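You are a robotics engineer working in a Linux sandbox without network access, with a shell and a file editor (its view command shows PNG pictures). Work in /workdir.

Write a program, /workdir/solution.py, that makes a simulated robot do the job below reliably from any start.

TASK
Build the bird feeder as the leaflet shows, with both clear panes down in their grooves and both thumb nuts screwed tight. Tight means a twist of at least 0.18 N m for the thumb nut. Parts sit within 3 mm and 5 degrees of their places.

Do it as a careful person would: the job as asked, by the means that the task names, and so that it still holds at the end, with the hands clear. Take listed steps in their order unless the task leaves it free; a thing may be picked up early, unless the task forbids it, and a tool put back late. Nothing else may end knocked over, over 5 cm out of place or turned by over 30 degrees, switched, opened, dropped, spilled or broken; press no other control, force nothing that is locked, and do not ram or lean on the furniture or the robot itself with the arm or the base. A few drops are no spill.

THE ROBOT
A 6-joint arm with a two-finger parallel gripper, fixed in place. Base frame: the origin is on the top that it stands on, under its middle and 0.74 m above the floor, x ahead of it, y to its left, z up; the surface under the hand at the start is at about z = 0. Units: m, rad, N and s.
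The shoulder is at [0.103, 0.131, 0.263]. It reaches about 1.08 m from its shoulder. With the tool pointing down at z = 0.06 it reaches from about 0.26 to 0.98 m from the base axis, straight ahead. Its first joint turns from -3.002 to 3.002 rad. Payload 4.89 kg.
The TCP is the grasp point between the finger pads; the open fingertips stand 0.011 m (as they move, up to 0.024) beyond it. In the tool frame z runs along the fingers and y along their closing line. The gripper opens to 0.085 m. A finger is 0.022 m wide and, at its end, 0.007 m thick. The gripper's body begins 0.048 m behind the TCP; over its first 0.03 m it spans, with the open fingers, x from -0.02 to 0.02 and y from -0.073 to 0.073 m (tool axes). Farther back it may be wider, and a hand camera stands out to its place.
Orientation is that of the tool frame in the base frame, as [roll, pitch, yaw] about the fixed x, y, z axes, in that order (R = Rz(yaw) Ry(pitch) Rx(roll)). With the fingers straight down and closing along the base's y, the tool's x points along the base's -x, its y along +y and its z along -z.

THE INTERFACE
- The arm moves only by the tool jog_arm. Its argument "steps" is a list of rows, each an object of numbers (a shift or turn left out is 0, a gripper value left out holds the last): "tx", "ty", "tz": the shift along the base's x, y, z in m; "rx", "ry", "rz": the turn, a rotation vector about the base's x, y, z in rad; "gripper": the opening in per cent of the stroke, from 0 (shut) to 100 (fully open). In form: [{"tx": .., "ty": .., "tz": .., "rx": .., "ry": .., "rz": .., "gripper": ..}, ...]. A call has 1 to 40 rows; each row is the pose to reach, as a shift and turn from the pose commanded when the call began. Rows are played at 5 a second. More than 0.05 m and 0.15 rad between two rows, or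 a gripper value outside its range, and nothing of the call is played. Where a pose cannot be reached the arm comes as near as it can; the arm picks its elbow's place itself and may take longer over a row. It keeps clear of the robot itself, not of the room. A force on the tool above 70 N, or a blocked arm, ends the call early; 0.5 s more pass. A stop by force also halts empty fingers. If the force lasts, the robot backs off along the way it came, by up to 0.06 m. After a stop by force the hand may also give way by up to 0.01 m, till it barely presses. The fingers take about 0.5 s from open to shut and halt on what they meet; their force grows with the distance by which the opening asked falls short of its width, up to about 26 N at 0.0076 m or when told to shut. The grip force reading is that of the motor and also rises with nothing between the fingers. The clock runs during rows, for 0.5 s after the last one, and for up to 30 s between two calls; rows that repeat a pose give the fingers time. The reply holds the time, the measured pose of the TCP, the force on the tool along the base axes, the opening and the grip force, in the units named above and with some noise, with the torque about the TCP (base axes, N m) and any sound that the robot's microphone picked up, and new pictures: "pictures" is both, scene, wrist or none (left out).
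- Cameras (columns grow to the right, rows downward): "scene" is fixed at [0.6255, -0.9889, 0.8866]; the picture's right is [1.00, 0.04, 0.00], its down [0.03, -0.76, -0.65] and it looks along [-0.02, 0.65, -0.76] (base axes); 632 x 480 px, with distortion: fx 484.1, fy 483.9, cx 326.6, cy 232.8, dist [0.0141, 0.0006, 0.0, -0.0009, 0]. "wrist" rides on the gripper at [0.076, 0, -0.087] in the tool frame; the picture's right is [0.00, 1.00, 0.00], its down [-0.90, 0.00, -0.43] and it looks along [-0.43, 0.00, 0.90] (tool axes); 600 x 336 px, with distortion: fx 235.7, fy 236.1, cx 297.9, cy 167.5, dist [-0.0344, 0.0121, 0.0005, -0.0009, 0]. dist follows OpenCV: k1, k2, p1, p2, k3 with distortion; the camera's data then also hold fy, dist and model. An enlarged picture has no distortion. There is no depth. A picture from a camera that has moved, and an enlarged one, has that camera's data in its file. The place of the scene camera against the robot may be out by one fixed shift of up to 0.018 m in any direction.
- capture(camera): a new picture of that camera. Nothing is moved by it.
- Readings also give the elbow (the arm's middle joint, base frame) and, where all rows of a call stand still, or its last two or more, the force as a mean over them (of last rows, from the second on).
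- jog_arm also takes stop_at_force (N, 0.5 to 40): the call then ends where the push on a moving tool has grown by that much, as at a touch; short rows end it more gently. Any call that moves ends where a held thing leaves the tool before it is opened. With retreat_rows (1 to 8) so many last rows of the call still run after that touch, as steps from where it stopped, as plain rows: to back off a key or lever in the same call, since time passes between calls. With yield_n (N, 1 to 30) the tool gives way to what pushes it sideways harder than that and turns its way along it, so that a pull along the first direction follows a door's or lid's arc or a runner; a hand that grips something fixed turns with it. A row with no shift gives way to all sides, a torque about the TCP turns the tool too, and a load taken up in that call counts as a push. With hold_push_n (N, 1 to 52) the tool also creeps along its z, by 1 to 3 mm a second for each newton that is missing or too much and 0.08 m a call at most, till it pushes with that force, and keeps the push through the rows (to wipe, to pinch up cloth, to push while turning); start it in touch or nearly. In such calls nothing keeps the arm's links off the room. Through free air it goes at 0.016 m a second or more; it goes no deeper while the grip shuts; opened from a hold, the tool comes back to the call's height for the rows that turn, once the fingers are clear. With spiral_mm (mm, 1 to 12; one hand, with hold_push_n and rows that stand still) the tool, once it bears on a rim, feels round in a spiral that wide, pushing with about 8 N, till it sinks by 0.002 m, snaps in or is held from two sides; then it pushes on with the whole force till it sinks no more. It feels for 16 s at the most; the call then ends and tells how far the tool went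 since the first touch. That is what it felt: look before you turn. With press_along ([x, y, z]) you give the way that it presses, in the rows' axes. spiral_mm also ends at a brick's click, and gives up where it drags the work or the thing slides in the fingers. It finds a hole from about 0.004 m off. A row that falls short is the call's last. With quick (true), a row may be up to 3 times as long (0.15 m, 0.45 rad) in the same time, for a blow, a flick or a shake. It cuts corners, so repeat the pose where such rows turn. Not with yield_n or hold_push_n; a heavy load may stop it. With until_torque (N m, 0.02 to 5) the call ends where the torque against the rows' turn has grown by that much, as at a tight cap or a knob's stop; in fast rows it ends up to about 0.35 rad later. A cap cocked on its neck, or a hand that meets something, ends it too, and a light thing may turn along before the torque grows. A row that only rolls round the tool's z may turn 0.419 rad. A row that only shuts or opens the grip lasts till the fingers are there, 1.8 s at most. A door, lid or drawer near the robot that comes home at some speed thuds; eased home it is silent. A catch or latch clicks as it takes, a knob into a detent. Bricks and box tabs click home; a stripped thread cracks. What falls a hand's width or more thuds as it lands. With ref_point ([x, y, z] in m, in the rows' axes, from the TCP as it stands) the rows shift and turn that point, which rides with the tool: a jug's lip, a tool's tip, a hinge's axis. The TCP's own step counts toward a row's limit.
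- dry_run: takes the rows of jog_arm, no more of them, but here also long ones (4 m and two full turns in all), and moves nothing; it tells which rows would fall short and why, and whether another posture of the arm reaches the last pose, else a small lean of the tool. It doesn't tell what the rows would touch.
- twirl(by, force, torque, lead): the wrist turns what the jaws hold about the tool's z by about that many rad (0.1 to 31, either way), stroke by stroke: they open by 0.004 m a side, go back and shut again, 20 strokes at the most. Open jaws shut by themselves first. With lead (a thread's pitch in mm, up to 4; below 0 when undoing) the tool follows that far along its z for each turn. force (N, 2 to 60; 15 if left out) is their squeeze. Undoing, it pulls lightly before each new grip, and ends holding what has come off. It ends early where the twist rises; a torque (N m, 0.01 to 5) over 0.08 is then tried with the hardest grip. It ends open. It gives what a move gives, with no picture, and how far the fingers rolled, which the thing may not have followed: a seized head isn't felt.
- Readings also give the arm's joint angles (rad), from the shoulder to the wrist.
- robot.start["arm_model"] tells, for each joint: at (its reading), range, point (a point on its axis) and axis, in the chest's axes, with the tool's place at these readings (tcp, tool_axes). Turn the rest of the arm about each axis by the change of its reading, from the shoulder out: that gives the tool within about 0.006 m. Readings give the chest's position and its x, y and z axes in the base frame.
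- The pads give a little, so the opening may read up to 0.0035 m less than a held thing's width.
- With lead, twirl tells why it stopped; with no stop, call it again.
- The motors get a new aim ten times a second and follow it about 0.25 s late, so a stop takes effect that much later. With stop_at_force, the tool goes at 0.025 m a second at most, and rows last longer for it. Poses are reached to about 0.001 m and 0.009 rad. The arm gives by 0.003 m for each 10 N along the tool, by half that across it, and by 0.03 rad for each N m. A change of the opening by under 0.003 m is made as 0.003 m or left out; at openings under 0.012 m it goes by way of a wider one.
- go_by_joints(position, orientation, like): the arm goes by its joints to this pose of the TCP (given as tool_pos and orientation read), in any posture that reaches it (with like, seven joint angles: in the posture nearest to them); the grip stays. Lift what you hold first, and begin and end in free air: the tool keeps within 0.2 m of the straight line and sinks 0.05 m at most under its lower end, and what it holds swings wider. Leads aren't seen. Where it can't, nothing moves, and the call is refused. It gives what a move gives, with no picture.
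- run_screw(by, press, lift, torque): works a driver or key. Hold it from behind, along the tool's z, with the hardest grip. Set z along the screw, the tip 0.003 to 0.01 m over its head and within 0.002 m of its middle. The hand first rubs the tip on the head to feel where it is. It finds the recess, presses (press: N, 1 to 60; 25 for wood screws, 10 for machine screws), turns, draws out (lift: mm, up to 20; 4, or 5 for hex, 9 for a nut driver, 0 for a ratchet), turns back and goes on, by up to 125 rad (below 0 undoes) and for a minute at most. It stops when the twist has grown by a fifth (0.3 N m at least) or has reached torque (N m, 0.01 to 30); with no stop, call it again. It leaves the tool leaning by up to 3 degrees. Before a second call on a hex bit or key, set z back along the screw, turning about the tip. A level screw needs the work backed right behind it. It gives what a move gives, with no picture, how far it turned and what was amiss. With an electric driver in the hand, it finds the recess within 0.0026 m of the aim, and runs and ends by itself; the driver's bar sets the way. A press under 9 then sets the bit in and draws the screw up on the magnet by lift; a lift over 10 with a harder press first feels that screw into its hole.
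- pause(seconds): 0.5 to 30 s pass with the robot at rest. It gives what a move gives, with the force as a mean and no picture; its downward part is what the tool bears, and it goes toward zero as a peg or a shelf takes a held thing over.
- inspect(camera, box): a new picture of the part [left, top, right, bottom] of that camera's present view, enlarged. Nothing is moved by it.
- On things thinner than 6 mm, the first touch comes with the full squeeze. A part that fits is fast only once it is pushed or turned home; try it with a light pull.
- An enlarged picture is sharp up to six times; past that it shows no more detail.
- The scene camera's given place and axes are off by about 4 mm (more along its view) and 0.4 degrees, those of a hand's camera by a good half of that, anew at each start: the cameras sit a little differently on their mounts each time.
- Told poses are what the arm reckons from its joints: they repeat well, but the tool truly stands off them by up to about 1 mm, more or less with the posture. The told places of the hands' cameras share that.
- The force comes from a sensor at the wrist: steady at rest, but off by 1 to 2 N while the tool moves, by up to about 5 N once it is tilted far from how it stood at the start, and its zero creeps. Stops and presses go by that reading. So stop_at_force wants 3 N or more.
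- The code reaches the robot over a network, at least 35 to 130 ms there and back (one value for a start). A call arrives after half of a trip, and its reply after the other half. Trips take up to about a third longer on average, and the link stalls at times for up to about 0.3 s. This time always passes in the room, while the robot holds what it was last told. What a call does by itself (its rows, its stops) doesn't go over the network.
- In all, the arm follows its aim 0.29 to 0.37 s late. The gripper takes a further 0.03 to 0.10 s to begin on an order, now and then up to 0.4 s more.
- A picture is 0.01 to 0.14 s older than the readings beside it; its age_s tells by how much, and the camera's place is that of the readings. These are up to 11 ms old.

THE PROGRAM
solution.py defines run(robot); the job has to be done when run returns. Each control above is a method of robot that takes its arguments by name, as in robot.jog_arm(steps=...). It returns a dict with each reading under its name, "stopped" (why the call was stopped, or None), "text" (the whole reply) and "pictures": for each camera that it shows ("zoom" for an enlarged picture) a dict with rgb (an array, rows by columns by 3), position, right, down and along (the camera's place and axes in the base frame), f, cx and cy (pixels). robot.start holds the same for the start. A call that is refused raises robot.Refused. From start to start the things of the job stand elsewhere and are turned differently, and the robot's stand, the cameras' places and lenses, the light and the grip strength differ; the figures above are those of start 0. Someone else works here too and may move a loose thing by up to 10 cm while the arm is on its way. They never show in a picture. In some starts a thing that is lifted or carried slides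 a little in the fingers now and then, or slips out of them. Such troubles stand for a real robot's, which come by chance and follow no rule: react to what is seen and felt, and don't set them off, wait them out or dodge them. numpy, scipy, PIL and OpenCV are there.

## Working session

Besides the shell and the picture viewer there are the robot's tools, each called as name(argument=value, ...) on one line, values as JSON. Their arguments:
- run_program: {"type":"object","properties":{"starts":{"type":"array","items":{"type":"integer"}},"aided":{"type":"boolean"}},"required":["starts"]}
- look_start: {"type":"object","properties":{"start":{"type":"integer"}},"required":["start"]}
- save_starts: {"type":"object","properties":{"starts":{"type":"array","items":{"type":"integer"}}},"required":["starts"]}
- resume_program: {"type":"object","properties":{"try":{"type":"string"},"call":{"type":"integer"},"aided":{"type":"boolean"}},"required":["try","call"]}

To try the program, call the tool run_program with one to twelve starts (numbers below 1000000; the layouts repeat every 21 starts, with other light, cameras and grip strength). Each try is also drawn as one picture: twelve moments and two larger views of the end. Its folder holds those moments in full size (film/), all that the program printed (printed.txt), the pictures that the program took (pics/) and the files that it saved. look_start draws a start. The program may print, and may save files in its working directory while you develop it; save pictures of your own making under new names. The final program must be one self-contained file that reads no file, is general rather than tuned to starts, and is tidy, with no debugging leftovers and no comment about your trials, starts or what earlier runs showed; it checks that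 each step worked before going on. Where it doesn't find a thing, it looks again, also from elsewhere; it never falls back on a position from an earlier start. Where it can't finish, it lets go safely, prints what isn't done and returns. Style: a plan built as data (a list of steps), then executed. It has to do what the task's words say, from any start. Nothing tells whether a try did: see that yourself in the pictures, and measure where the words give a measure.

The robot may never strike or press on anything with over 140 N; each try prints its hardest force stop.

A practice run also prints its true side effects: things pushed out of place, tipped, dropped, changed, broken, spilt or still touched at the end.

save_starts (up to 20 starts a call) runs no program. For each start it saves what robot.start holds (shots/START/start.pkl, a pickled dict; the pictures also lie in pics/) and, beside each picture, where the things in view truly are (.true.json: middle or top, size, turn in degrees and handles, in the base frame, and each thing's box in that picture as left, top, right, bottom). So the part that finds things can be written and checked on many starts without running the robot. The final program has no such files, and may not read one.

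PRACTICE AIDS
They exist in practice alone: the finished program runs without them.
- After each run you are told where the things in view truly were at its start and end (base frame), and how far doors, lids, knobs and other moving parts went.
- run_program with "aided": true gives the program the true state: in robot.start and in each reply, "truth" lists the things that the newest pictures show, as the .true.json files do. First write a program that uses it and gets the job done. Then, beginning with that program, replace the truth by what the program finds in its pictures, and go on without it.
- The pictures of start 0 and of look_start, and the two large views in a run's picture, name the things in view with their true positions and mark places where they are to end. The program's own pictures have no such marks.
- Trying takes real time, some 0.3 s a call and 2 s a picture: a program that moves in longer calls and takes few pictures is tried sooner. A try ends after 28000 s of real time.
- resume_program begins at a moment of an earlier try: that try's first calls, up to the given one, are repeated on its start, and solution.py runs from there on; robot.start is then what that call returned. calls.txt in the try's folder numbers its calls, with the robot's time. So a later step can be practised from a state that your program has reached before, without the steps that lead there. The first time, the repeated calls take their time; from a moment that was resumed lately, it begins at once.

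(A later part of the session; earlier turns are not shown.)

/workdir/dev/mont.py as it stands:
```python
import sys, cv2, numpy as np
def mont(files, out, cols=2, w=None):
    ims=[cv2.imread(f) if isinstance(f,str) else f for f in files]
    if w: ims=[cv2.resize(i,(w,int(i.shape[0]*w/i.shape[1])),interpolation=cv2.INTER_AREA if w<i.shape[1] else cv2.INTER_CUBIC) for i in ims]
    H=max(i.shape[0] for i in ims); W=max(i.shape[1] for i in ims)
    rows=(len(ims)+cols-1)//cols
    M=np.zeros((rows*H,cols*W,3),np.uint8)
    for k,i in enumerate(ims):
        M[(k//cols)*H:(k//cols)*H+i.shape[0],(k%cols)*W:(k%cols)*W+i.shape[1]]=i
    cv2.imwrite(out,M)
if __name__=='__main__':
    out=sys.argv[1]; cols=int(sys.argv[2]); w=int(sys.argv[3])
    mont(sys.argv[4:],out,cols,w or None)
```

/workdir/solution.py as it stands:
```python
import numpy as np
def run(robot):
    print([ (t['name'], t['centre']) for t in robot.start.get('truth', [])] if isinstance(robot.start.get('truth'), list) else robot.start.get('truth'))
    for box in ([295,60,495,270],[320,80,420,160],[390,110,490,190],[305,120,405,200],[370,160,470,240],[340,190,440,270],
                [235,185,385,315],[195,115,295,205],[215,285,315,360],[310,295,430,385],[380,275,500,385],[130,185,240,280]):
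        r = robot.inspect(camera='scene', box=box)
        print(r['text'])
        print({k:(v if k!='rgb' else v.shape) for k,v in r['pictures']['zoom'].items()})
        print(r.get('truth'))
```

View /workdir/pics/a.png

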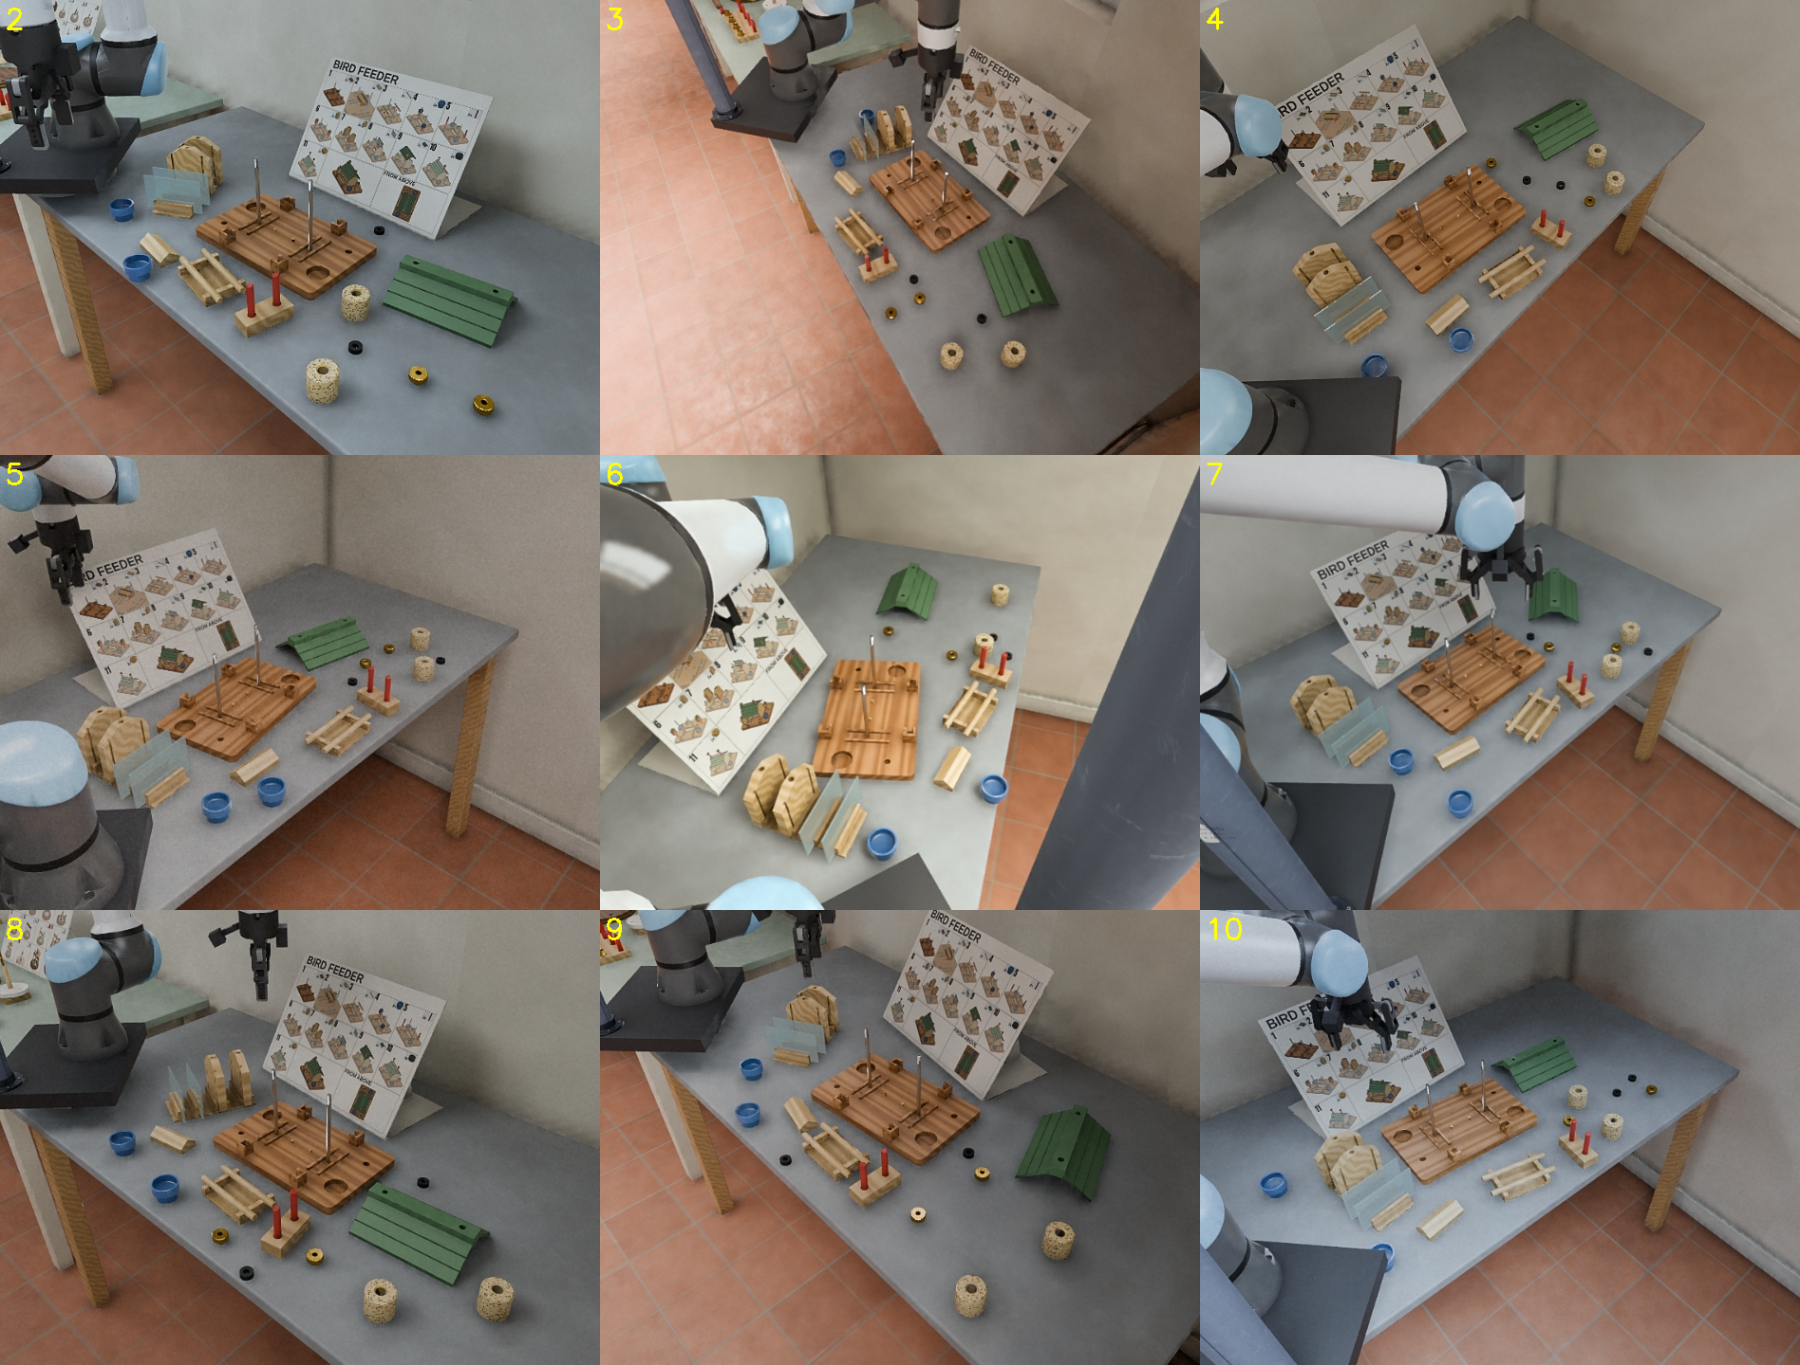

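View /workdir/pics/b.png

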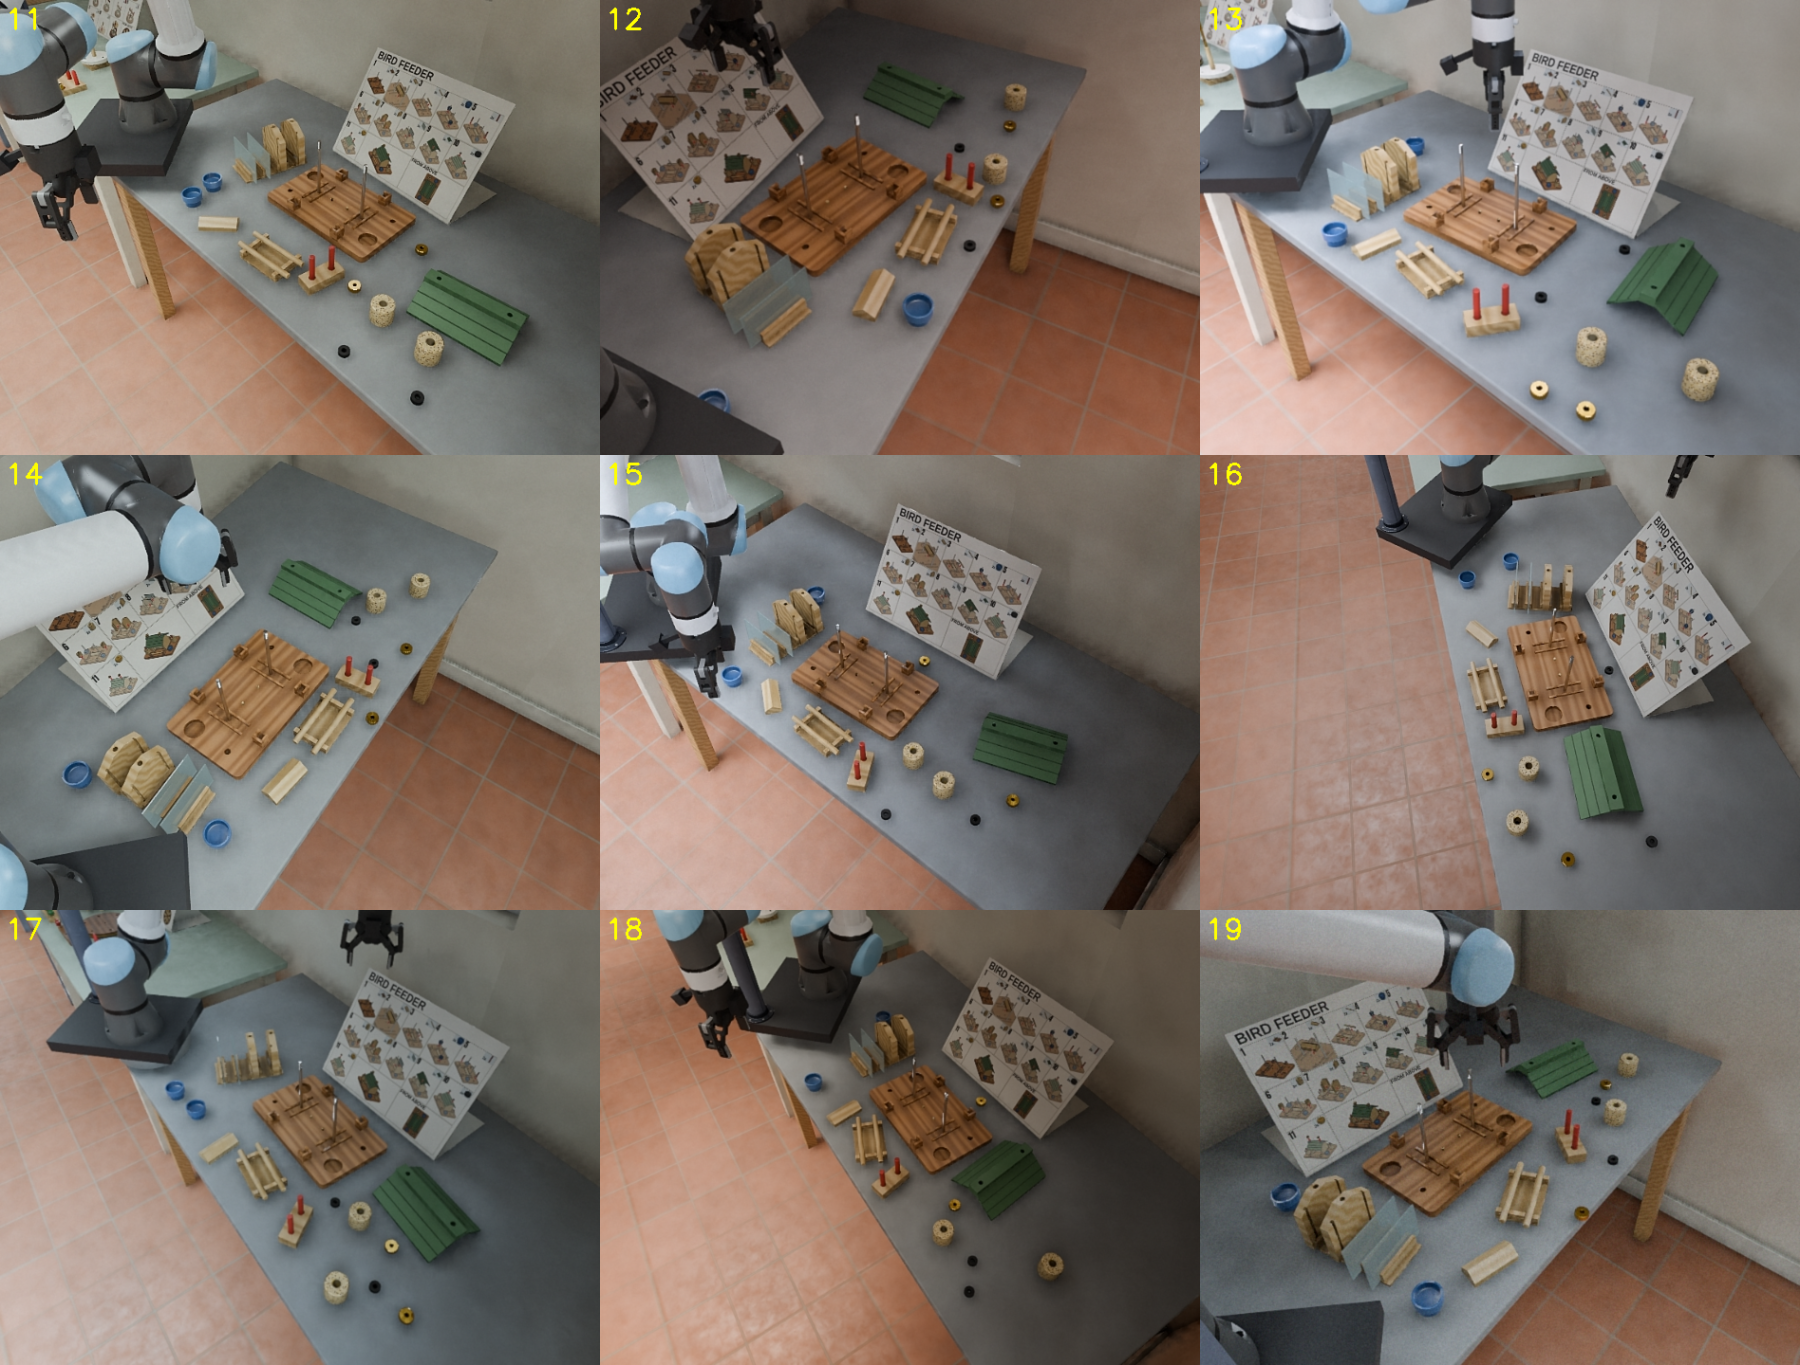

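```bash
cd /workdir
cat > dev/m2.py <<'EOF'
import pickle, json, numpy as np
for s in range(20):
    T=json.load(open(f'shots/{s}/pics/000_scene.true.json'))['things']
    W=json.load(open(f'shots/{s}/pics/000_wrist.true.json'))['things']
    names=set(t['name'] for t in T)
    ex=[{k:v for k,v in t.items() if k!='box'} for t in W+T if t['name'] not in ('feeder floor','gable','hopper pane','perch','suet peg','suet roll','water dish','sealing washer','seed wedge')]
    r=[(round(np.hypot(*t['centre'][:2]),3),t['name']) for t in T]
    print(s,len(W),min(r),max(r),ex)
EOF
python3 dev/m2.py
```

```text
0 16 (np.float64(0.326), 'water dish') (np.float64(0.899), 'suet roll') []
1 16 (np.float64(0.297), 'water dish') (np.float64(1.025), 'suet roll') []
2 16 (np.float64(0.272), 'water dish') (np.float64(0.907), 'suet roll') []
3 16 (np.float64(0.294), 'water dish') (np.float64(1.079), 'suet roll') []
4 16 (np.float64(0.243), 'water dish') (np.float64(0.975), 'suet roll') []
5 16 (np.float64(0.314), 'hopper pane') (np.float64(1.043), 'suet roll') []
6 16 (np.float64(0.294), 'water dish') (np.float64(1.077), 'suet roll') []
7 16 (np.float64(0.318), 'hopper pane') (np.float64(0.99), 'suet roll') []
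8 16 (np.float64(0.292), 'hopper pane') (np.float64(1.058), 'suet roll') []
9 16 (np.float64(0.321), 'water dish') (np.float64(1.089), 'suet roll') []
10 16 (np.float64(0.262), 'water dish') (np.float64(1.043), 'sealing washer') []
11 16 (np.float64(0.306), 'water dish') (np.float64(1.023), 'sealing washer') []
12 16 (np.float64(0.185), 'water dish') (np.float64(1.089), 'suet roll') []
13 16 (np.float64(0.308), 'hopper pane') (np.float64(1.098), 'suet roll') []
14 16 (np.float64(0.307), 'water dish') (np.float64(1.051), 'suet roll') []
15 16 (np.float64(0.315), 'hopper pane') (np.float64(1.003), 'sealing washer') []
16 16 (np.float64(0.259), 'water dish') (np.float64(1.103), 'sealing washer') []
17 16 (np.float64(0.248), 'water dish') (np.float64(0.961), 'sealing washer') []
18 16 (np.float64(0.258), 'water dish') (np.float64(1.092), 'suet roll') []
19 16 (np.float64(0.335), 'water dish') (np.float64(1.093), 'suet roll') []
```

```bash
cd /workdir && cat > dev/m3.py <<'EOF'
import pickle, json, numpy as np, cv2
# top view of all layouts in the floor frame and about the first joint
col={'feeder floor':(0,90,200),'gable':(0,200,255),'hopper pane':(255,255,0),'perch':(150,200,220),'suet peg':(0,0,255),'suet roll':(255,255,255),'water dish':(255,80,0),'sealing washer':(120,120,120),'seed wedge':(0,255,0)}
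A=np.zeros((900,1800,3),np.uint8)
for s in range(20):
    T=json.load(open(f'shots/{s}/pics/000_scene.true.json'))['things']
    c=np.array(T[0]['centre'][:2]); a=np.radians(T[0]['yaw']); R=np.array([[np.cos(a),np.sin(a)],[-np.sin(a),np.cos(a)]])
    out=[]
    for t in T:
        p=np.array(t['centre'][:2])
        q=R@(p-c)
        cv2.circle(A,(int(450+q[0]*600),int(350-q[1]*600)),4,col[t['name']],-1)
        cv2.circle(A,(int(1100+p[0]*420),int(450-p[1]*420)),3,col[t['name']],-1)
        r=np.hypot(p[0]-0.06,p[1])
        if r<0.27 or r>0.91: out.append((t['name'][-5:],round(float(r),3),p.tolist()))
    q=R@(np.array([0.06,0])-c); cv2.circle(A,(int(450+q[0]*600),int(350-q[1]*600)),6,(255,0,255),1)
    print(s,out)
cv2.circle(A,(int(1100+0.06*420),450),int(0.92*420),(255,0,255),1)
cv2.circle(A,(int(1100+0.06*420),450),int(0.2*420),(255,0,255),1)
cv2.imwrite('pics/a.png',A)
for s in (0,5,12):
    m=pickle.load(open(f'shots/{s}/start.pkl','rb'))['arm_model']
    print(m)
EOF
python3 dev/m3.py
```

```text
0 []
1 [(' pane', 0.267, [0.299, -0.118]), (' roll', 0.981, [0.763, -0.684]), (' dish', 0.252, [0.235, -0.182])]
2 [('gable', 0.269, [0.315, -0.086]), (' dish', 0.234, [0.188, -0.196])]
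3 [(' roll', 1.032, [0.848, -0.667]), ('asher', 0.928, [0.772, -0.595]), (' roll', 0.965, [0.72, -0.704]), (' dish', 0.234, [0.294, 0.005])]
4 [(' pane', 0.252, [0.286, -0.112]), (' roll', 0.932, [0.719, -0.659]), (' dish', 0.199, [0.189, -0.152])]
5 [(' roll', 1.003, [0.704, 0.769]), ('asher', 0.971, [0.74, 0.693])]
6 [(' roll', 1.037, [0.724, -0.797]), (' dish', 0.251, [0.225, -0.189])]
7 [(' pane', 0.263, [0.297, -0.115]), ('asher', 0.952, [0.616, -0.773]), (' roll', 0.95, [0.668, -0.73])]
8 [(' pane', 0.24, [0.26, -0.132]), (' pane', 0.265, [0.297, -0.118]), (' roll', 1.014, [0.791, -0.703])]
9 [(' roll', 1.011, [0.713, -0.772]), (' roll', 1.042, [0.86, -0.668])]
10 [('asher', 0.999, [0.78, -0.692]), (' dish', 0.224, [0.184, -0.187]), ('asher', 0.921, [0.714, -0.648])]
11 [('asher', 0.983, [0.691, -0.754]), (' roll', 0.942, [0.722, -0.67]), (' dish', 0.259, [0.253, -0.172])]
12 [(' roll', 1.03, [1.072, -0.193]), (' dish', 0.131, [0.17, -0.072])]
13 [(' pane', 0.264, [0.242, -0.191]), (' pane', 0.265, [0.27, -0.162]), (' roll', 1.052, [0.843, -0.703])]
14 [('gable', 0.268, [0.282, -0.15]), (' pane', 0.267, [0.25, -0.187]), (' roll', 1.014, [0.676, -0.805]), (' dish', 0.266, [0.326, -0.006])]
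15 [(' pane', 0.265, [0.273, -0.157]), ('asher', 0.96, [0.738, -0.679])]
16 [(' roll', 0.939, [0.67, -0.714]), (' dish', 0.224, [0.184, -0.187]), ('asher', 1.053, [0.928, -0.597]), (' dish', 0.201, [0.254, -0.052])]
17 [(' pane', 0.249, [0.089, 0.247]), ('asher', 0.922, [0.64, 0.717]), (' dish', 0.203, [0.198, 0.149])]
18 [('asher', 0.953, [0.645, -0.752]), (' roll', 1.049, [0.807, -0.736]), (' dish', 0.198, [0.257, -0.021]), ('asher', 1.006, [0.646, -0.818])]
19 [(' roll', 1.051, [0.786, -0.76])]
{'at': [-0.31486, 0.03019, 0.0, 1.83521, 1.86663, 1.57132, -0.31364], 'range': [[-2.96706, 2.96706], [-1.65806, 1.95477], [0.0, 0.0], [0.03491, 2.86234], [-1.15192, 4.76475], [-2.96706, 2.96706], [-3.05433, 3.05433]], 'point': [[0.06, 0.0, 0.0], [0.1027, 0.1312, 0.0], [0.1027, 0.1312, 0.0], [0.0744, 0.0027, 0.4248], [0.4311, -0.1135, 0.311], [0.4704, 0.0073, 0.311], [0.5656, -0.0238, 0.2111]], 'axis': [[0.0, 0.0, 1.0], [0.3097, 0.9508, 0.0], [0.0, 0.0, 0.0], [0.3097, 0.9508, 0.0], [-0.3097, -0.9508, 0.0], [-0.9508, 0.3097, -0.0011], [0.0009, -0.0009, -1.0]], 'slides': [False, False, False, False, False, False, False], 'tcp': [0.5657, -0.0239, 0.0691], 'tool_axes': [[-1.0, 0.0012, -0.0009], [0.0012, 1.0, -0.0009], [0.0009, -0.0009, -1.0]]}
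{'at': [1.53886, 0.34488, 0.0, 1.66749, 2.01219, 1.5708, 1.53781], 'range': [[-2.96706, 2.96706], [-1.65806, 1.95477], [0.0, 0.0], [0.03491, 2.86234], [-1.15192, 4.76475], [-2.96706, 2.96706], [-3.05433, 3.05433]], 'point': [[0.06, 0.0, 0.0], [-0.0779, 0.0044, 0.0], [-0.0779, 0.0044, 0.0], [0.0576, 0.1438, 0.4], [0.0689, 0.4981, 0.2325], [-0.058, 0.5021, 0.2325], [-0.0548, 0.6021, 0.1325]], 'axis': [[0.0, 0.0, 1.0], [-0.9995, 0.0319, 0.0], [0.0, 0.0, 0.0], [-0.9995, 0.0319, 0.0], [0.9995, -0.0319, 0.0], [-0.0319, -0.9995, 0.0001], [0.0, -0.0001, -1.0]], 'slides': [False, False, False, False, False, False, False], 'tcp': [-0.0548, 0.602, -0.0096], 'tool_axes': [[-1.0, -0.001, 0.0], [-0.001, 1.0, -0.0001], [0.0, -0.0001, -1.0]]}
{'at': [-0.04817, 0.08692, 0.0, 1.87605, 1.96384, 1.57237, -0.04747], 'range': [[-2.96706, 2.96706], [-1.65806, 1.95477], [0.0, 0.0], [0.03491, 2.86234], [-1.15192, 4.76475], [-2.96706, 2.96706], [-3.05433, 3.05433]], 'point': [[0.06, 0.0, 0.0], [0.0666, 0.1378, 0.0], [0.0666, 0.1378, 0.0], [0.0972, 0.0052, 0.4234], [0.459, -0.0122, 0.2736], [0.4651, 0.1146, 0.2736], [0.5651, 0.1097, 0.1737]], 'axis': [[0.0, 0.0, 1.0], [0.0481, 0.9988, 0.0], [0.0, 0.0, 0.0], [0.0481, 0.9988, 0.0], [-0.0481, -0.9988, 0.0], [-0.9988, 0.0481, -0.0008], [0.0007, -0.0016, -1.0]], 'slides': [False, False, False, False, False, False, False], 'tcp': [0.5652, 0.1094, 0.0316], 'tool_axes': [[-1.0, 0.0006, -0.0007], [0.0006, 1.0, -0.0016], [0.0007, -0.0016, -1.0]]}
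```

View /workdir/pics/a.png

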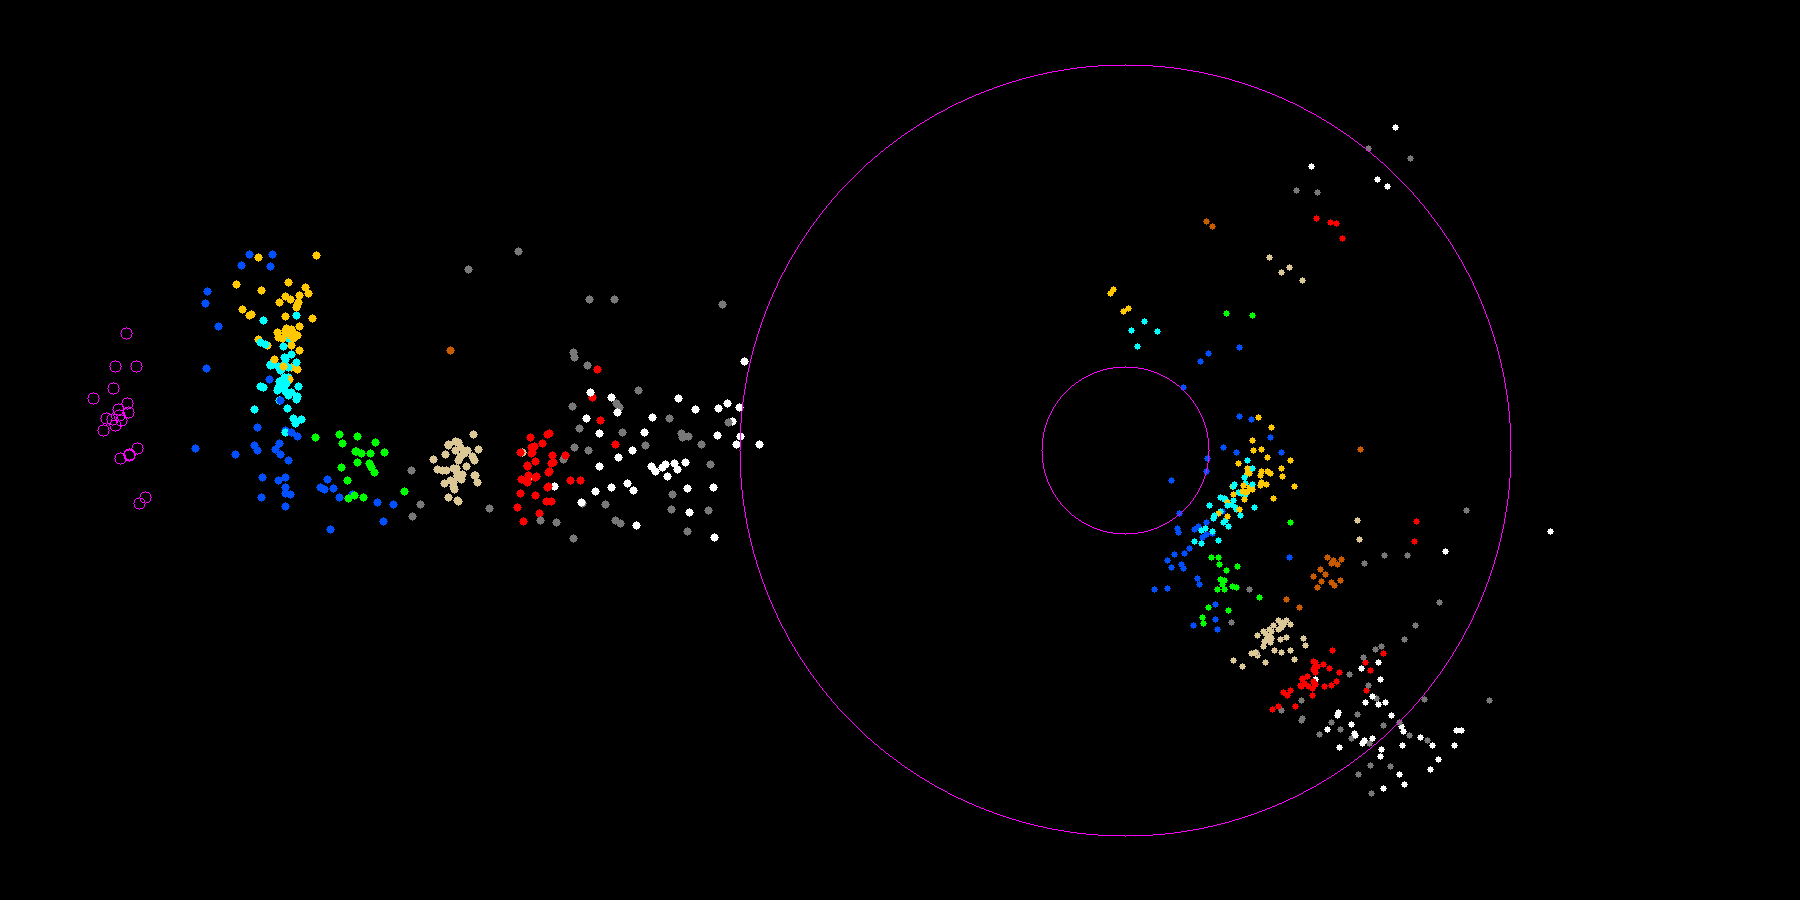

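```bash
cd /workdir && mkdir -p src exp && cat > src/00_head.py <<'EOF'
"""Builds the bird feeder of the leaflet with a six-joint arm, a parallel gripper and two cameras."""
import math
from dataclasses import dataclass, field

import cv2
import numpy as np
from scipy import ndimage
from scipy.spatial.transform import Rotation

MM = 0.001
DEG = math.pi / 180
UP = np.array([0.0, 0.0, 1.0])


class Trouble(Exception):
    """A step did not work out; the message says what was seen or felt."""


# ---------------------------------------------------------------- geometry

def unit(v):
    v = np.asarray(v, float)
    return v / np.maximum(np.linalg.norm(v, axis=-1, keepdims=True), 1e-12)


def rot(vector):
    return cv2.Rodrigues(np.asarray(vector, float))[0]


def rotvec(matrix):
    return Rotation.from_matrix(matrix).as_rotvec()


def pose(position=(0, 0, 0), turn=None):
    T = np.eye(4)
    T[:3, 3] = position
    if turn is not None:
        T[:3, :3] = turn
    return T


def flat(x=0.0, y=0.0, z=0.0, yaw=0.0):
    return pose((x, y, z), rot(UP * yaw))


def inverse(T):
    return pose(-T[:3, :3].T @ T[:3, 3], T[:3, :3].T)


def apply(T, points):
    return np.asarray(points, float) @ T[:3, :3].T + T[:3, 3]


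def shifted(T, by):
    return pose(T[:3, 3] + by, T[:3, :3])


def yaw_of(T):
    return math.atan2(T[1, 0], T[0, 0])


def tilt_of(T):
    return math.acos(np.clip(T[2, 2], -1, 1))


def wrap(angle, period=2 * math.pi):
    return (angle + period / 2) % period - period / 2


def heading(angle):
    return np.array([math.cos(angle), math.sin(angle), 0.0])


def apart(A, B):
    """Distance and angle between two poses."""
    return np.linalg.norm(A[:3, 3] - B[:3, 3]), np.linalg.norm(rotvec(A[:3, :3] @ B[:3, :3].T))


def hand(position, facing, lean=0.0):
    """Tool pose with the fingers down, the camera looking toward `facing`, the fingertips leaning that way."""
    ahead = heading(facing)
    side = np.cross(UP, ahead)
    return pose(position, rot(-side * lean) @ np.column_stack([-ahead, side, -UP]))
EOF
cat > exp/arm0.py <<'EOF'

class Arm0:
    def __init__(self, robot):
        self.robot = robot
        self.take(robot.start)
    def take(self, r):
        self.last = r
        self.T = pose(r['tool_pos'], Rotation.from_euler('xyz', r['orientation']).as_matrix())
        return r
    def rows(self, A, B, step=0.045, turn=0.13, grip=None):
        d = B[:3,3]-A[:3,3]; w = rotvec(B[:3,:3]@A[:3,:3].T)
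        n = max(1, math.ceil(max(np.linalg.norm(d)/step, np.linalg.norm(w)/turn)))
        out=[]
        for i in range(1,n+1):
            P = pose(A[:3,3]+d*i/n, rot(w*i/n)@A[:3,:3])
            t = P[:3,3]-self.T[:3,3]; r = rotvec(P[:3,:3]@self.T[:3,:3].T)
            row = dict(zip(('tx','ty','tz','rx','ry','rz'), map(float,[*t,*r])))
            if grip is not None: row['gripper']=float(np.clip(grip/0.085*100,0,100))
            out.append(row)
        return out
    def go(self, *targets, step=0.045, turn=0.13, grip=None, **kw):
        rows=[]; A=self.T
        for B in targets:
            rows+=self.rows(A,B,step,turn,grip); A=B
        if len(rows)>40:
            self.take(self.robot.jog_arm(steps=rows[:40], **kw))
            return self.go(targets[-1], step=step, turn=turn, grip=grip, **kw)
        r=self.take(self.robot.jog_arm(steps=rows, **kw))
        d,a=apart(self.T,A)
        print('go t=%.1f err %s mm %.4f rad'%(r['time'],np.round((self.T[:3,3]-A[:3,3])*1000,1),a), r['stopped'], r['contact_force'], r['finger_gap'], r['gripper_force'])
        return r
    def zoom(self, point, k):
        c = apply(inverse(self.T), point)-np.array([0.076,0,-0.087])
        z = c@np.array([-0.43,0,0.903]); u = 298+236*c[1]/z; v = 167.5+236*(c@np.array([-0.903,0,-0.43]))/z
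        w,h = 300/k,168/k
        u=np.clip(u,w,600-w); v=np.clip(v,h,336-h)
        return self.robot.inspect(camera='wrist', box=[int(u-w),int(v-h),int(u+w),int(v+h)])

def looking(point, facing, dist, lean=0.0, down=-0.1):
    H = hand((0,0,0), facing, lean)
    ray = unit(np.array([-0.43,0,0.903])+down*np.array([-0.903,0,-0.43]))
    return shifted(H, np.asarray(point)-apply(H, np.array([0.076,0,-0.087])+ray*dist))
EOF
cat > exp/e1.py <<'EOF'

import pickle
def run(robot):
    arm = Arm0(robot)
    T = robot.start['truth']
    get = lambda n: [np.array(t['centre']) for t in T if t['name']==n]
    log=[]
    def shot(tag, p, facing, dist, k, lean=0.0):
        H = looking(p, facing, dist, lean)
        hi = max(0.24, H[2,3], arm.T[2,3])
        arm.go(shifted(arm.T, UP*(hi-arm.T[2,3])), shifted(H, UP*(hi-H[2,3])), H)
        arm.go(H)
        r = arm.zoom(p,k) if k>1 else robot.capture(camera='wrist')
        print(len(log)+1, tag, list(r.keys()), r['text'][:200], arm.last['joint angles'])
        log.append(dict(tag=tag, T=arm.T.copy(), pic=list(r['pictures'].values())[0], q=arm.last['joint angles']))
    f = get('feeder floor')[0]*[1,1,0]+[0,0,0.03]; a=-54*DEG
    shot('leaflet', f+heading(a+90*DEG)*0.27+[0,0,0.1], a+98*DEG, 0.3, 1, 25*DEG)
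    for box in ([100,0,300,112],[300,0,500,112],[100,90,300,202],[300,90,500,202]):
        log.append(dict(tag='leaflet', T=arm.T.copy(), pic=robot.inspect(camera='wrist', box=box)['pictures']['zoom']))
    for da in (150,90,30,-30,-90):
        shot('floor', f, a+da*DEG, 0.30, 1)
        for p in ((0.1,0,0.02),(-0.1,0,0.02),(0.066,0,0.15),(-0.066,0,0.15)):
            P=apply(flat(f[0],f[1],0,a),p)
            log.append(dict(tag='floor', T=arm.T.copy(), pic=arm.zoom(P,2.2 if p[2]<0.1 else 3)['pictures']['zoom']))
    for da in (-90,-20,60,110):
        shot('gable', np.mean(get('gable'),0)+[0,0,0.01], da*DEG, 0.22, 1.8)
    for da in (60,-20,-90):
        shot('pane', np.mean(get('hopper pane'),0), da*DEG, 0.24, 2.0, -10*DEG)
    for name,k,i,ds in (('water dish',4,1,(-130,-40)),('seed wedge',2.8,0,(0,-70,-140)),('sealing washer',6,1,(-110,-10)),('suet roll',3.5,1,(-10,-110))):
        for da in ds:
            shot(name, get(name)[i], da*DEG, 0.22, k)
    for name,k in (('perch',2),('suet peg',2.4)):
        for da in (-120,-40,40):
            shot(name, np.mean(get(name),0), da*DEG, 0.22, k)
    S=robot.start['pictures']['scene']
    def back(u,v,z):
        d=S['along']+S['right']*(u-S['cx'])/S['f']+S['down']*(v-S['cy'])/S['f']
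        return S['position']+d*(z-S['position'][2])/d[2]
    for da in (20,-50,-120):
        shot('nut', back(372,357,0.008), da*DEG, 0.2, 5)
    for da in (-120,-50,20):
        shot('roof', back(441,325,0.03), da*DEG, 0.24, 1.5)
    pickle.dump(log, open('log.pkl','wb'))
EOF
cat src/00_head.py exp/arm0.py exp/e1.py > solution.py
```

```text
(no output)
```

run_program(starts=[0], aided=true)

```text
start 0: the program ran to its end; ended at 147 s after 126 calls; force stops 0; side effects: none; picture: runs/004_start0/film.png
truly, at the start (base frame, m): feeder floor middle [0.557, -0.267, 0.085], turned -54.0 degrees; gable middle [0.384, 0.002, 0.061], turned -115.0 degrees; hopper pane middle [0.347, -0.079, 0.044], turned -25.0 degrees; perch middle [0.462, -0.499, 0.02], turned -38.0 degrees; suet peg middle [0.632, -0.506, 0.045], turned -65.0 degrees; suet roll middle [0.598, -0.653, 0.023], turned 9.0 degrees; water dish middle [0.291, -0.147, 0.017], turned -50.0 degrees; sealing washer middle [0.356, -0.333, 0.005], turned 8.0 degrees; gable middle [0.408, 0.053, 0.061], turned -115.0 degrees; hopper pane middle [0.364, -0.043, 0.044], turned -25.0 degrees; perch middle [0.49, -0.465, 0.02], turned -38.0 degrees; suet peg middle [0.676, -0.485, 0.045], turned -65.0 degrees; suet roll middle [0.664, -0.606, 0.023], turned 123.0 degrees; water dish middle [0.198, -0.281, 0.017], turned 56.0 degrees; sealing washer middle [0.48, -0.596, 0.005], turned -84.0 degrees; seed wedge middle [0.281, -0.256, 0.013], turned -50.0 degrees
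truly, at the end (base frame, m): feeder floor middle [0.557, -0.267, 0.085], turned -54.0 degrees; hopper pane middle [0.347, -0.079, 0.044], turned -25.0 degrees; perch middle [0.462, -0.499, 0.02], turned -38.0 degrees; suet peg middle [0.632, -0.506, 0.045], turned -65.0 degrees; suet roll middle [0.598, -0.653, 0.023], turned 9.0 degrees; water dish middle [0.291, -0.147, 0.017], turned -50.0 degrees; sealing washer middle [0.356, -0.333, 0.005], turned 8.0 degrees; gable middle [0.408, 0.053, 0.061], turned -115.0 degrees; hopper pane middle [0.364, -0.043, 0.044], turned -25.0 degrees; perch middle [0.49, -0.465, 0.02], turned -38.0 degrees; suet peg middle [0.676, -0.485, 0.045], turned -65.0 degrees; suet roll middle [0.664, -0.606, 0.023], turned 123.0 degrees; water dish middle [0.198, -0.281, 0.017], turned 56.0 degrees; sealing washer middle [0.48, -0.596, 0.005], turned -84.0 degrees; seed wedge middle [0.281, -0.256, 0.013], turned -50.0 degrees; feeder roof middle [0.848, -0.472, 0.029], turned 144.0 degrees
67, 0.798, 0.0, 1.173, 1.967, 1.578, -0.168]
go t=122.8 err [-0.2  0.4 -1.2] mm 0.0093 rad None [-0.1, 0.0, 0.2] 0.0851 0.0
go t=123.6 err [0.7 0.7 0.8] mm 0.0050 rad None [0.2, 0.2, -0.5] 0.0851 0.1
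52 suet peg ['stopped', 'text', '2.34 times; it has an f, cx and cy of its own', 'truth', 'pictures'] 2.34 times; it has an f, cx and cy of its own [-0.866, 0.789, 0.0, 1.189, 1.981, 1.571, -1.567]
go t=125.9 err [ 0.  -0.9  0.6] mm 0.0017 rad None [0.6, 0.3, 0.6] 0.0851 0.1
go t=126.7 err [-0.3  0.6 -1. ] mm 0.0017 rad None [0.4, 0.0, 0.6] 0.0851 0.1
53 nut ['stopped', 'text', '4.94 times; it has an f, cx and cy of its own', 'truth', 'pictures'] 4.94 times; it has an f, cx and cy of its own [-0.864, 1.04, 0.0, 0.86, 1.899, 1.571, -1.211]
go t=130.6 err [ 0.  -0.2  0.5] mm 0.0041 rad None [-0.4, 0.3, -0.4] 0.0851 0.1
go t=131.4 err [ 0.  -0.1  0.2] mm 0.0041 rad None [-0.2, 0.2, 0.1] 0.0851 0.0
54 nut ['stopped', 'text', '4.87 times; it has an f, cx and cy of its own', 'truth', 'pictures'] 4.87 times; it has an f, cx and cy of its own [-0.873, 1.052, 0.0, 0.838, 1.892, 1.574, 0.002]
go t=135.2 err [-0.1  0.7 -0.1] mm 0.0028 rad None [-0.3, 0.1, -0.2] 0.0851 0.1
go t=136.0 err [-0.1 -0.2 -0.4] mm 0.0028 rad None [0.2, 0.1, 0.2] 0.0851 0.0
55 nut ['stopped', 'text', '4.94 times; it has an f, cx and cy of its own', 'truth', 'pictures'] 4.94 times; it has an f, cx and cy of its own [-0.883, 1.033, 0.0, 0.876, 1.909, 1.569, 1.213]
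go t=138.3 err [-32.8 -15.9  70.7] mm 0.0043 rad None [-0.3, 0.1, 0.1] 0.0851 0.0
go t=139.4 err [-1.7  0.9 -0.6] mm 0.0068 rad None [-0.4, 0.4, 0.3] 0.0851 0.0
56 roof ['stopped', 'text', '1.45 times; it has an f, cx and cy of its own', 'truth', 'pictures'] 1.45 times; it has an f, cx and cy of its own [-0.703, 1.381, 0.0, 0.021, 1.407, 1.574, 1.393]
go t=140.3 err [ 4.   1.3 -0.7] mm 1.2239 rad None [-0.3, -0.1, 0.3] 0.0851 0.1
go t=142.9 err [0.7 0.3 0.4] mm 0.0041 rad None [-0.1, 0.0, 0.0] 0.0851 0.1
57 roof ['stopped', 'text', '1.45 times; it has an f, cx and cy of its own', 'truth', 'pictures'] 1.45 times; it has an f, cx and cy of its own [-0.707, 1.356, 0.0, 0.066, 1.422, 1.574, 0.164]
go t=143.9 err [-0.3  6.5 23.2] mm 1.2217 rad None [0.1, 0.2, -0.1] 0.0851 0.1
go t=146.6 err [-0.5  0.4  0.1] mm 0.0068 rad None [0.0, 0.1, -0.3] 0.0851 0.1
58 roof ['stopped', 'text', '1.45 times; it has an f, cx and cy of its own', 'truth', 'pictures'] 1.45 times; it has an f, cx and cy of its own [-0.716, 1.346, 0.0, 0.091, 1.438, 1.567, -1.07]
```

```bash
cd /workdir && ls runs/004_start0 && head -40 runs/004_start0/printed.txt | cut -c1-150 && python3 dev/mont.py pics/a.png 2 800 runs/004_start0/pics/00{2,3,4,5}_*.png
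```

```text
calls.txt
film
film.png
log.pkl
pics
printed.txt
solution.py
go t=2.4 err [ 0.4 -1.   0.5] mm 0.0046 rad None [0.1, 0.6, 0.8] 0.0851 0.1
go t=4.1 err [-0.7  1.3 -0.3] mm 0.0054 rad None [-0.2, 0.6, 0.3] 0.0851 0.0
1 leaflet ['stopped', 'text', 'taken', 'truth', 'pictures'] taken [-0.637, 0.346, 0.0, 1.635, 2.059, 1.143, -1.389]
go t=7.9 err [ 0.1 -0.4 -0.3] mm 0.0075 rad None [-0.1, 0.0, 0.0] 0.0851 0.1
go t=8.8 err [ 0.1 -0.4  0.8] mm 0.0064 rad None [0.0, 0.2, -0.1] 0.0851 0.0
6 floor ['stopped', 'text', 'taken', 'truth', 'pictures'] taken [-0.764, 0.3, 0.0, 1.808, 2.112, 1.569, -2.435]
go t=11.8 err [ 0.1  0.5 -1. ] mm 0.0031 rad None [0.0, 0.0, 0.1] 0.0851 0.0
go t=12.7 err [ 0.3 -0.4  0.5] mm 0.0052 rad None [0.1, 0.1, -0.5] 0.0851 0.1
11 floor ['stopped', 'text', 'taken', 'truth', 'pictures'] taken [-0.778, 0.251, 0.0, 1.874, 2.121, 1.574, -1.407]
go t=15.7 err [-0.1  0.2 -0.2] mm 0.0027 rad None [-0.1, 0.4, 0.1] 0.0851 0.1
go t=16.5 err [-0.2  0.1  0.1] mm 0.0021 rad None [-0.2, 0.1, 0.3] 0.0851 0.1
16 floor ['stopped', 'text', 'taken', 'truth', 'pictures'] taken [-0.747, 0.216, 0.0, 1.92, 2.136, 1.573, -0.328]
go t=19.6 err [ 0.2 -0.2  0.9] mm 0.0058 rad None [0.1, 0.2, 0.4] 0.0851 0.1
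go t=20.4 err [ 0.2 -0.1 -0.6] mm 0.0082 rad None [0.3, 0.0, 0.4] 0.0851 0.0
21 floor ['stopped', 'text', 'taken', 'truth', 'pictures'] taken [-0.702, 0.239, 0.0, 1.895, 2.142, 1.569, 0.768]
go t=23.4 err [-0.3 -0.  -0.1] mm 0.0061 rad None [0.1, -0.3, 0.2] 0.0851 0.0
go t=24.2 err [-0.3 -0.2  0.1] mm 0.0064 rad None [-0.2, 0.1, 0.0] 0.0851 0.0
26 floor ['stopped', 'text', 'taken', 'truth', 'pictures'] taken [-0.691, 0.293, 0.0, 1.82, 2.117, 1.567, 1.822]
go t=27.3 err [0.  0.8 0.1] mm 0.0030 rad None [-0.2, -0.2, 0.1] 0.0851 0.1
go t=28.1 err [ 0.2 -0.1  0.1] mm 0.0034 rad None [0.0, 0.7, 0.1] 0.0851 0.2
31 gable ['stopped', 'text', '1.74 times; it has an f, cx and cy of its own', 'truth', 'pictures'] 1.74 times; it has an f, cx and cy of its own [-0.3
go t=31.6 err [ 0.3 -0.6 -0.3] mm 0.0052 rad None [0.2, -0.1, 0.3] 0.0851 0.1
go t=32.4 err [ 0.2  0.7 -0.3] mm 0.0055 rad None [-0.2, 0.1, 0.2] 0.0851 0.1
32 gable ['stopped', 'text', '1.75 times; it has an f, cx and cy of its own', 'truth', 'pictures'] 1.75 times; it has an f, cx and cy of its own [-0.3
go t=36.0 err [-0.8 -0.   0.1] mm 0.0071 rad None [0.3, 0.4, 0.4] 0.0851 0.1
go t=36.9 err [ 0.2 -0.   0.6] mm 0.0078 rad None [0.3, -0.1, -0.2] 0.0851 0.1
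33 gable ['stopped', 'text', '1.75 times; it has an f, cx and cy of its own', 'truth', 'pictures'] 1.75 times; it has an f, cx and cy of its own [-0.3
go t=39.7 err [-0.5 -0.7 -0.5] mm 0.0072 rad None [-0.1, 0.5, 0.1] 0.0851 0.0
go t=40.5 err [0.5 0.6 0.2] mm 0.0057 rad None [-0.1, -0.2, 0.0] 0.0851 0.0
34 gable ['stopped', 'text', '1.74 times; it has an f, cx and cy of its own', 'truth', 'pictures'] 1.74 times; it has an f, cx and cy of its own [-0.3
go t=43.4 err [-0.  -1.   0.1] mm 0.0039 rad None [0.3, 0.1, 0.4] 0.0851 0.0
go t=44.2 err [-0.1  0.1  0.2] mm 0.0054 rad None [0.4, -0.2, 0.2] 0.0851 0.2
35 pane ['stopped', 'text', '1.94 times; it has an f, cx and cy of its own', 'truth', 'pictures'] 1.94 times; it has an f, cx and cy of its own [-0.44
go t=47.8 err [ 0.5  0.8 -0.2] mm 0.0039 rad None [-0.4, 0.4, 0.0] 0.0851 0.1
go t=48.6 err [-0.5 -0.4 -0.1] mm 0.0057 rad None [0.0, 0.5, 0.1] 0.0851 0.2
36 pane ['stopped', 'text', '1.94 times; it has an f, cx and cy of its own', 'truth', 'pictures'] 1.94 times; it has an f, cx and cy of its own [-0.60
go t=52.1 err [ 0.1  0.2 -0.1] mm 0.0058 rad None [0.3, 0.3, 0.6] 0.0851 0.1
go t=52.9 err [0.  0.2 0.1] mm 0.0035 rad None [0.2, 0.5, 0.6] 0.0851 0.2
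37 pane ['stopped', 'text', '1.94 times; it has an f, cx and cy of its own', 'truth', 'pictures'] 1.94 times; it has an f, cx and cy of its own [-0.82
go t=55.8 err [ 0.7 -0.   0.4] mm 0.0045 rad None [0.2, 0.1, 0.1] 0.0851 0.1[ WARN:0@0.010] global loadsave.cpp:275 findDecoder imread_('runs/004_start0/pics/002_*.png'): can't open/read file: check file path/integrity
Traceback (most recent call last):
  File "/workdir/dev/mont.py", line 13, in <module>
    mont(sys.argv[4:],out,cols,w or None)
    ~~~~^^^^^^^^^^^^^^^^^^^^^^^^^^^^^^^^^
  File "/workdir/dev/mont.py", line 4, in mont
    if w: ims=[cv2.resize(i,(w,int(i.shape[0]*w/i.shape[1])),interpolation=cv2.INTER_AREA if w<i.shape[1] else cv2.INTER_CUBIC) for i in ims]
                                   ^^^^^^^
AttributeError: 'NoneType' object has no attribute 'shape'
```

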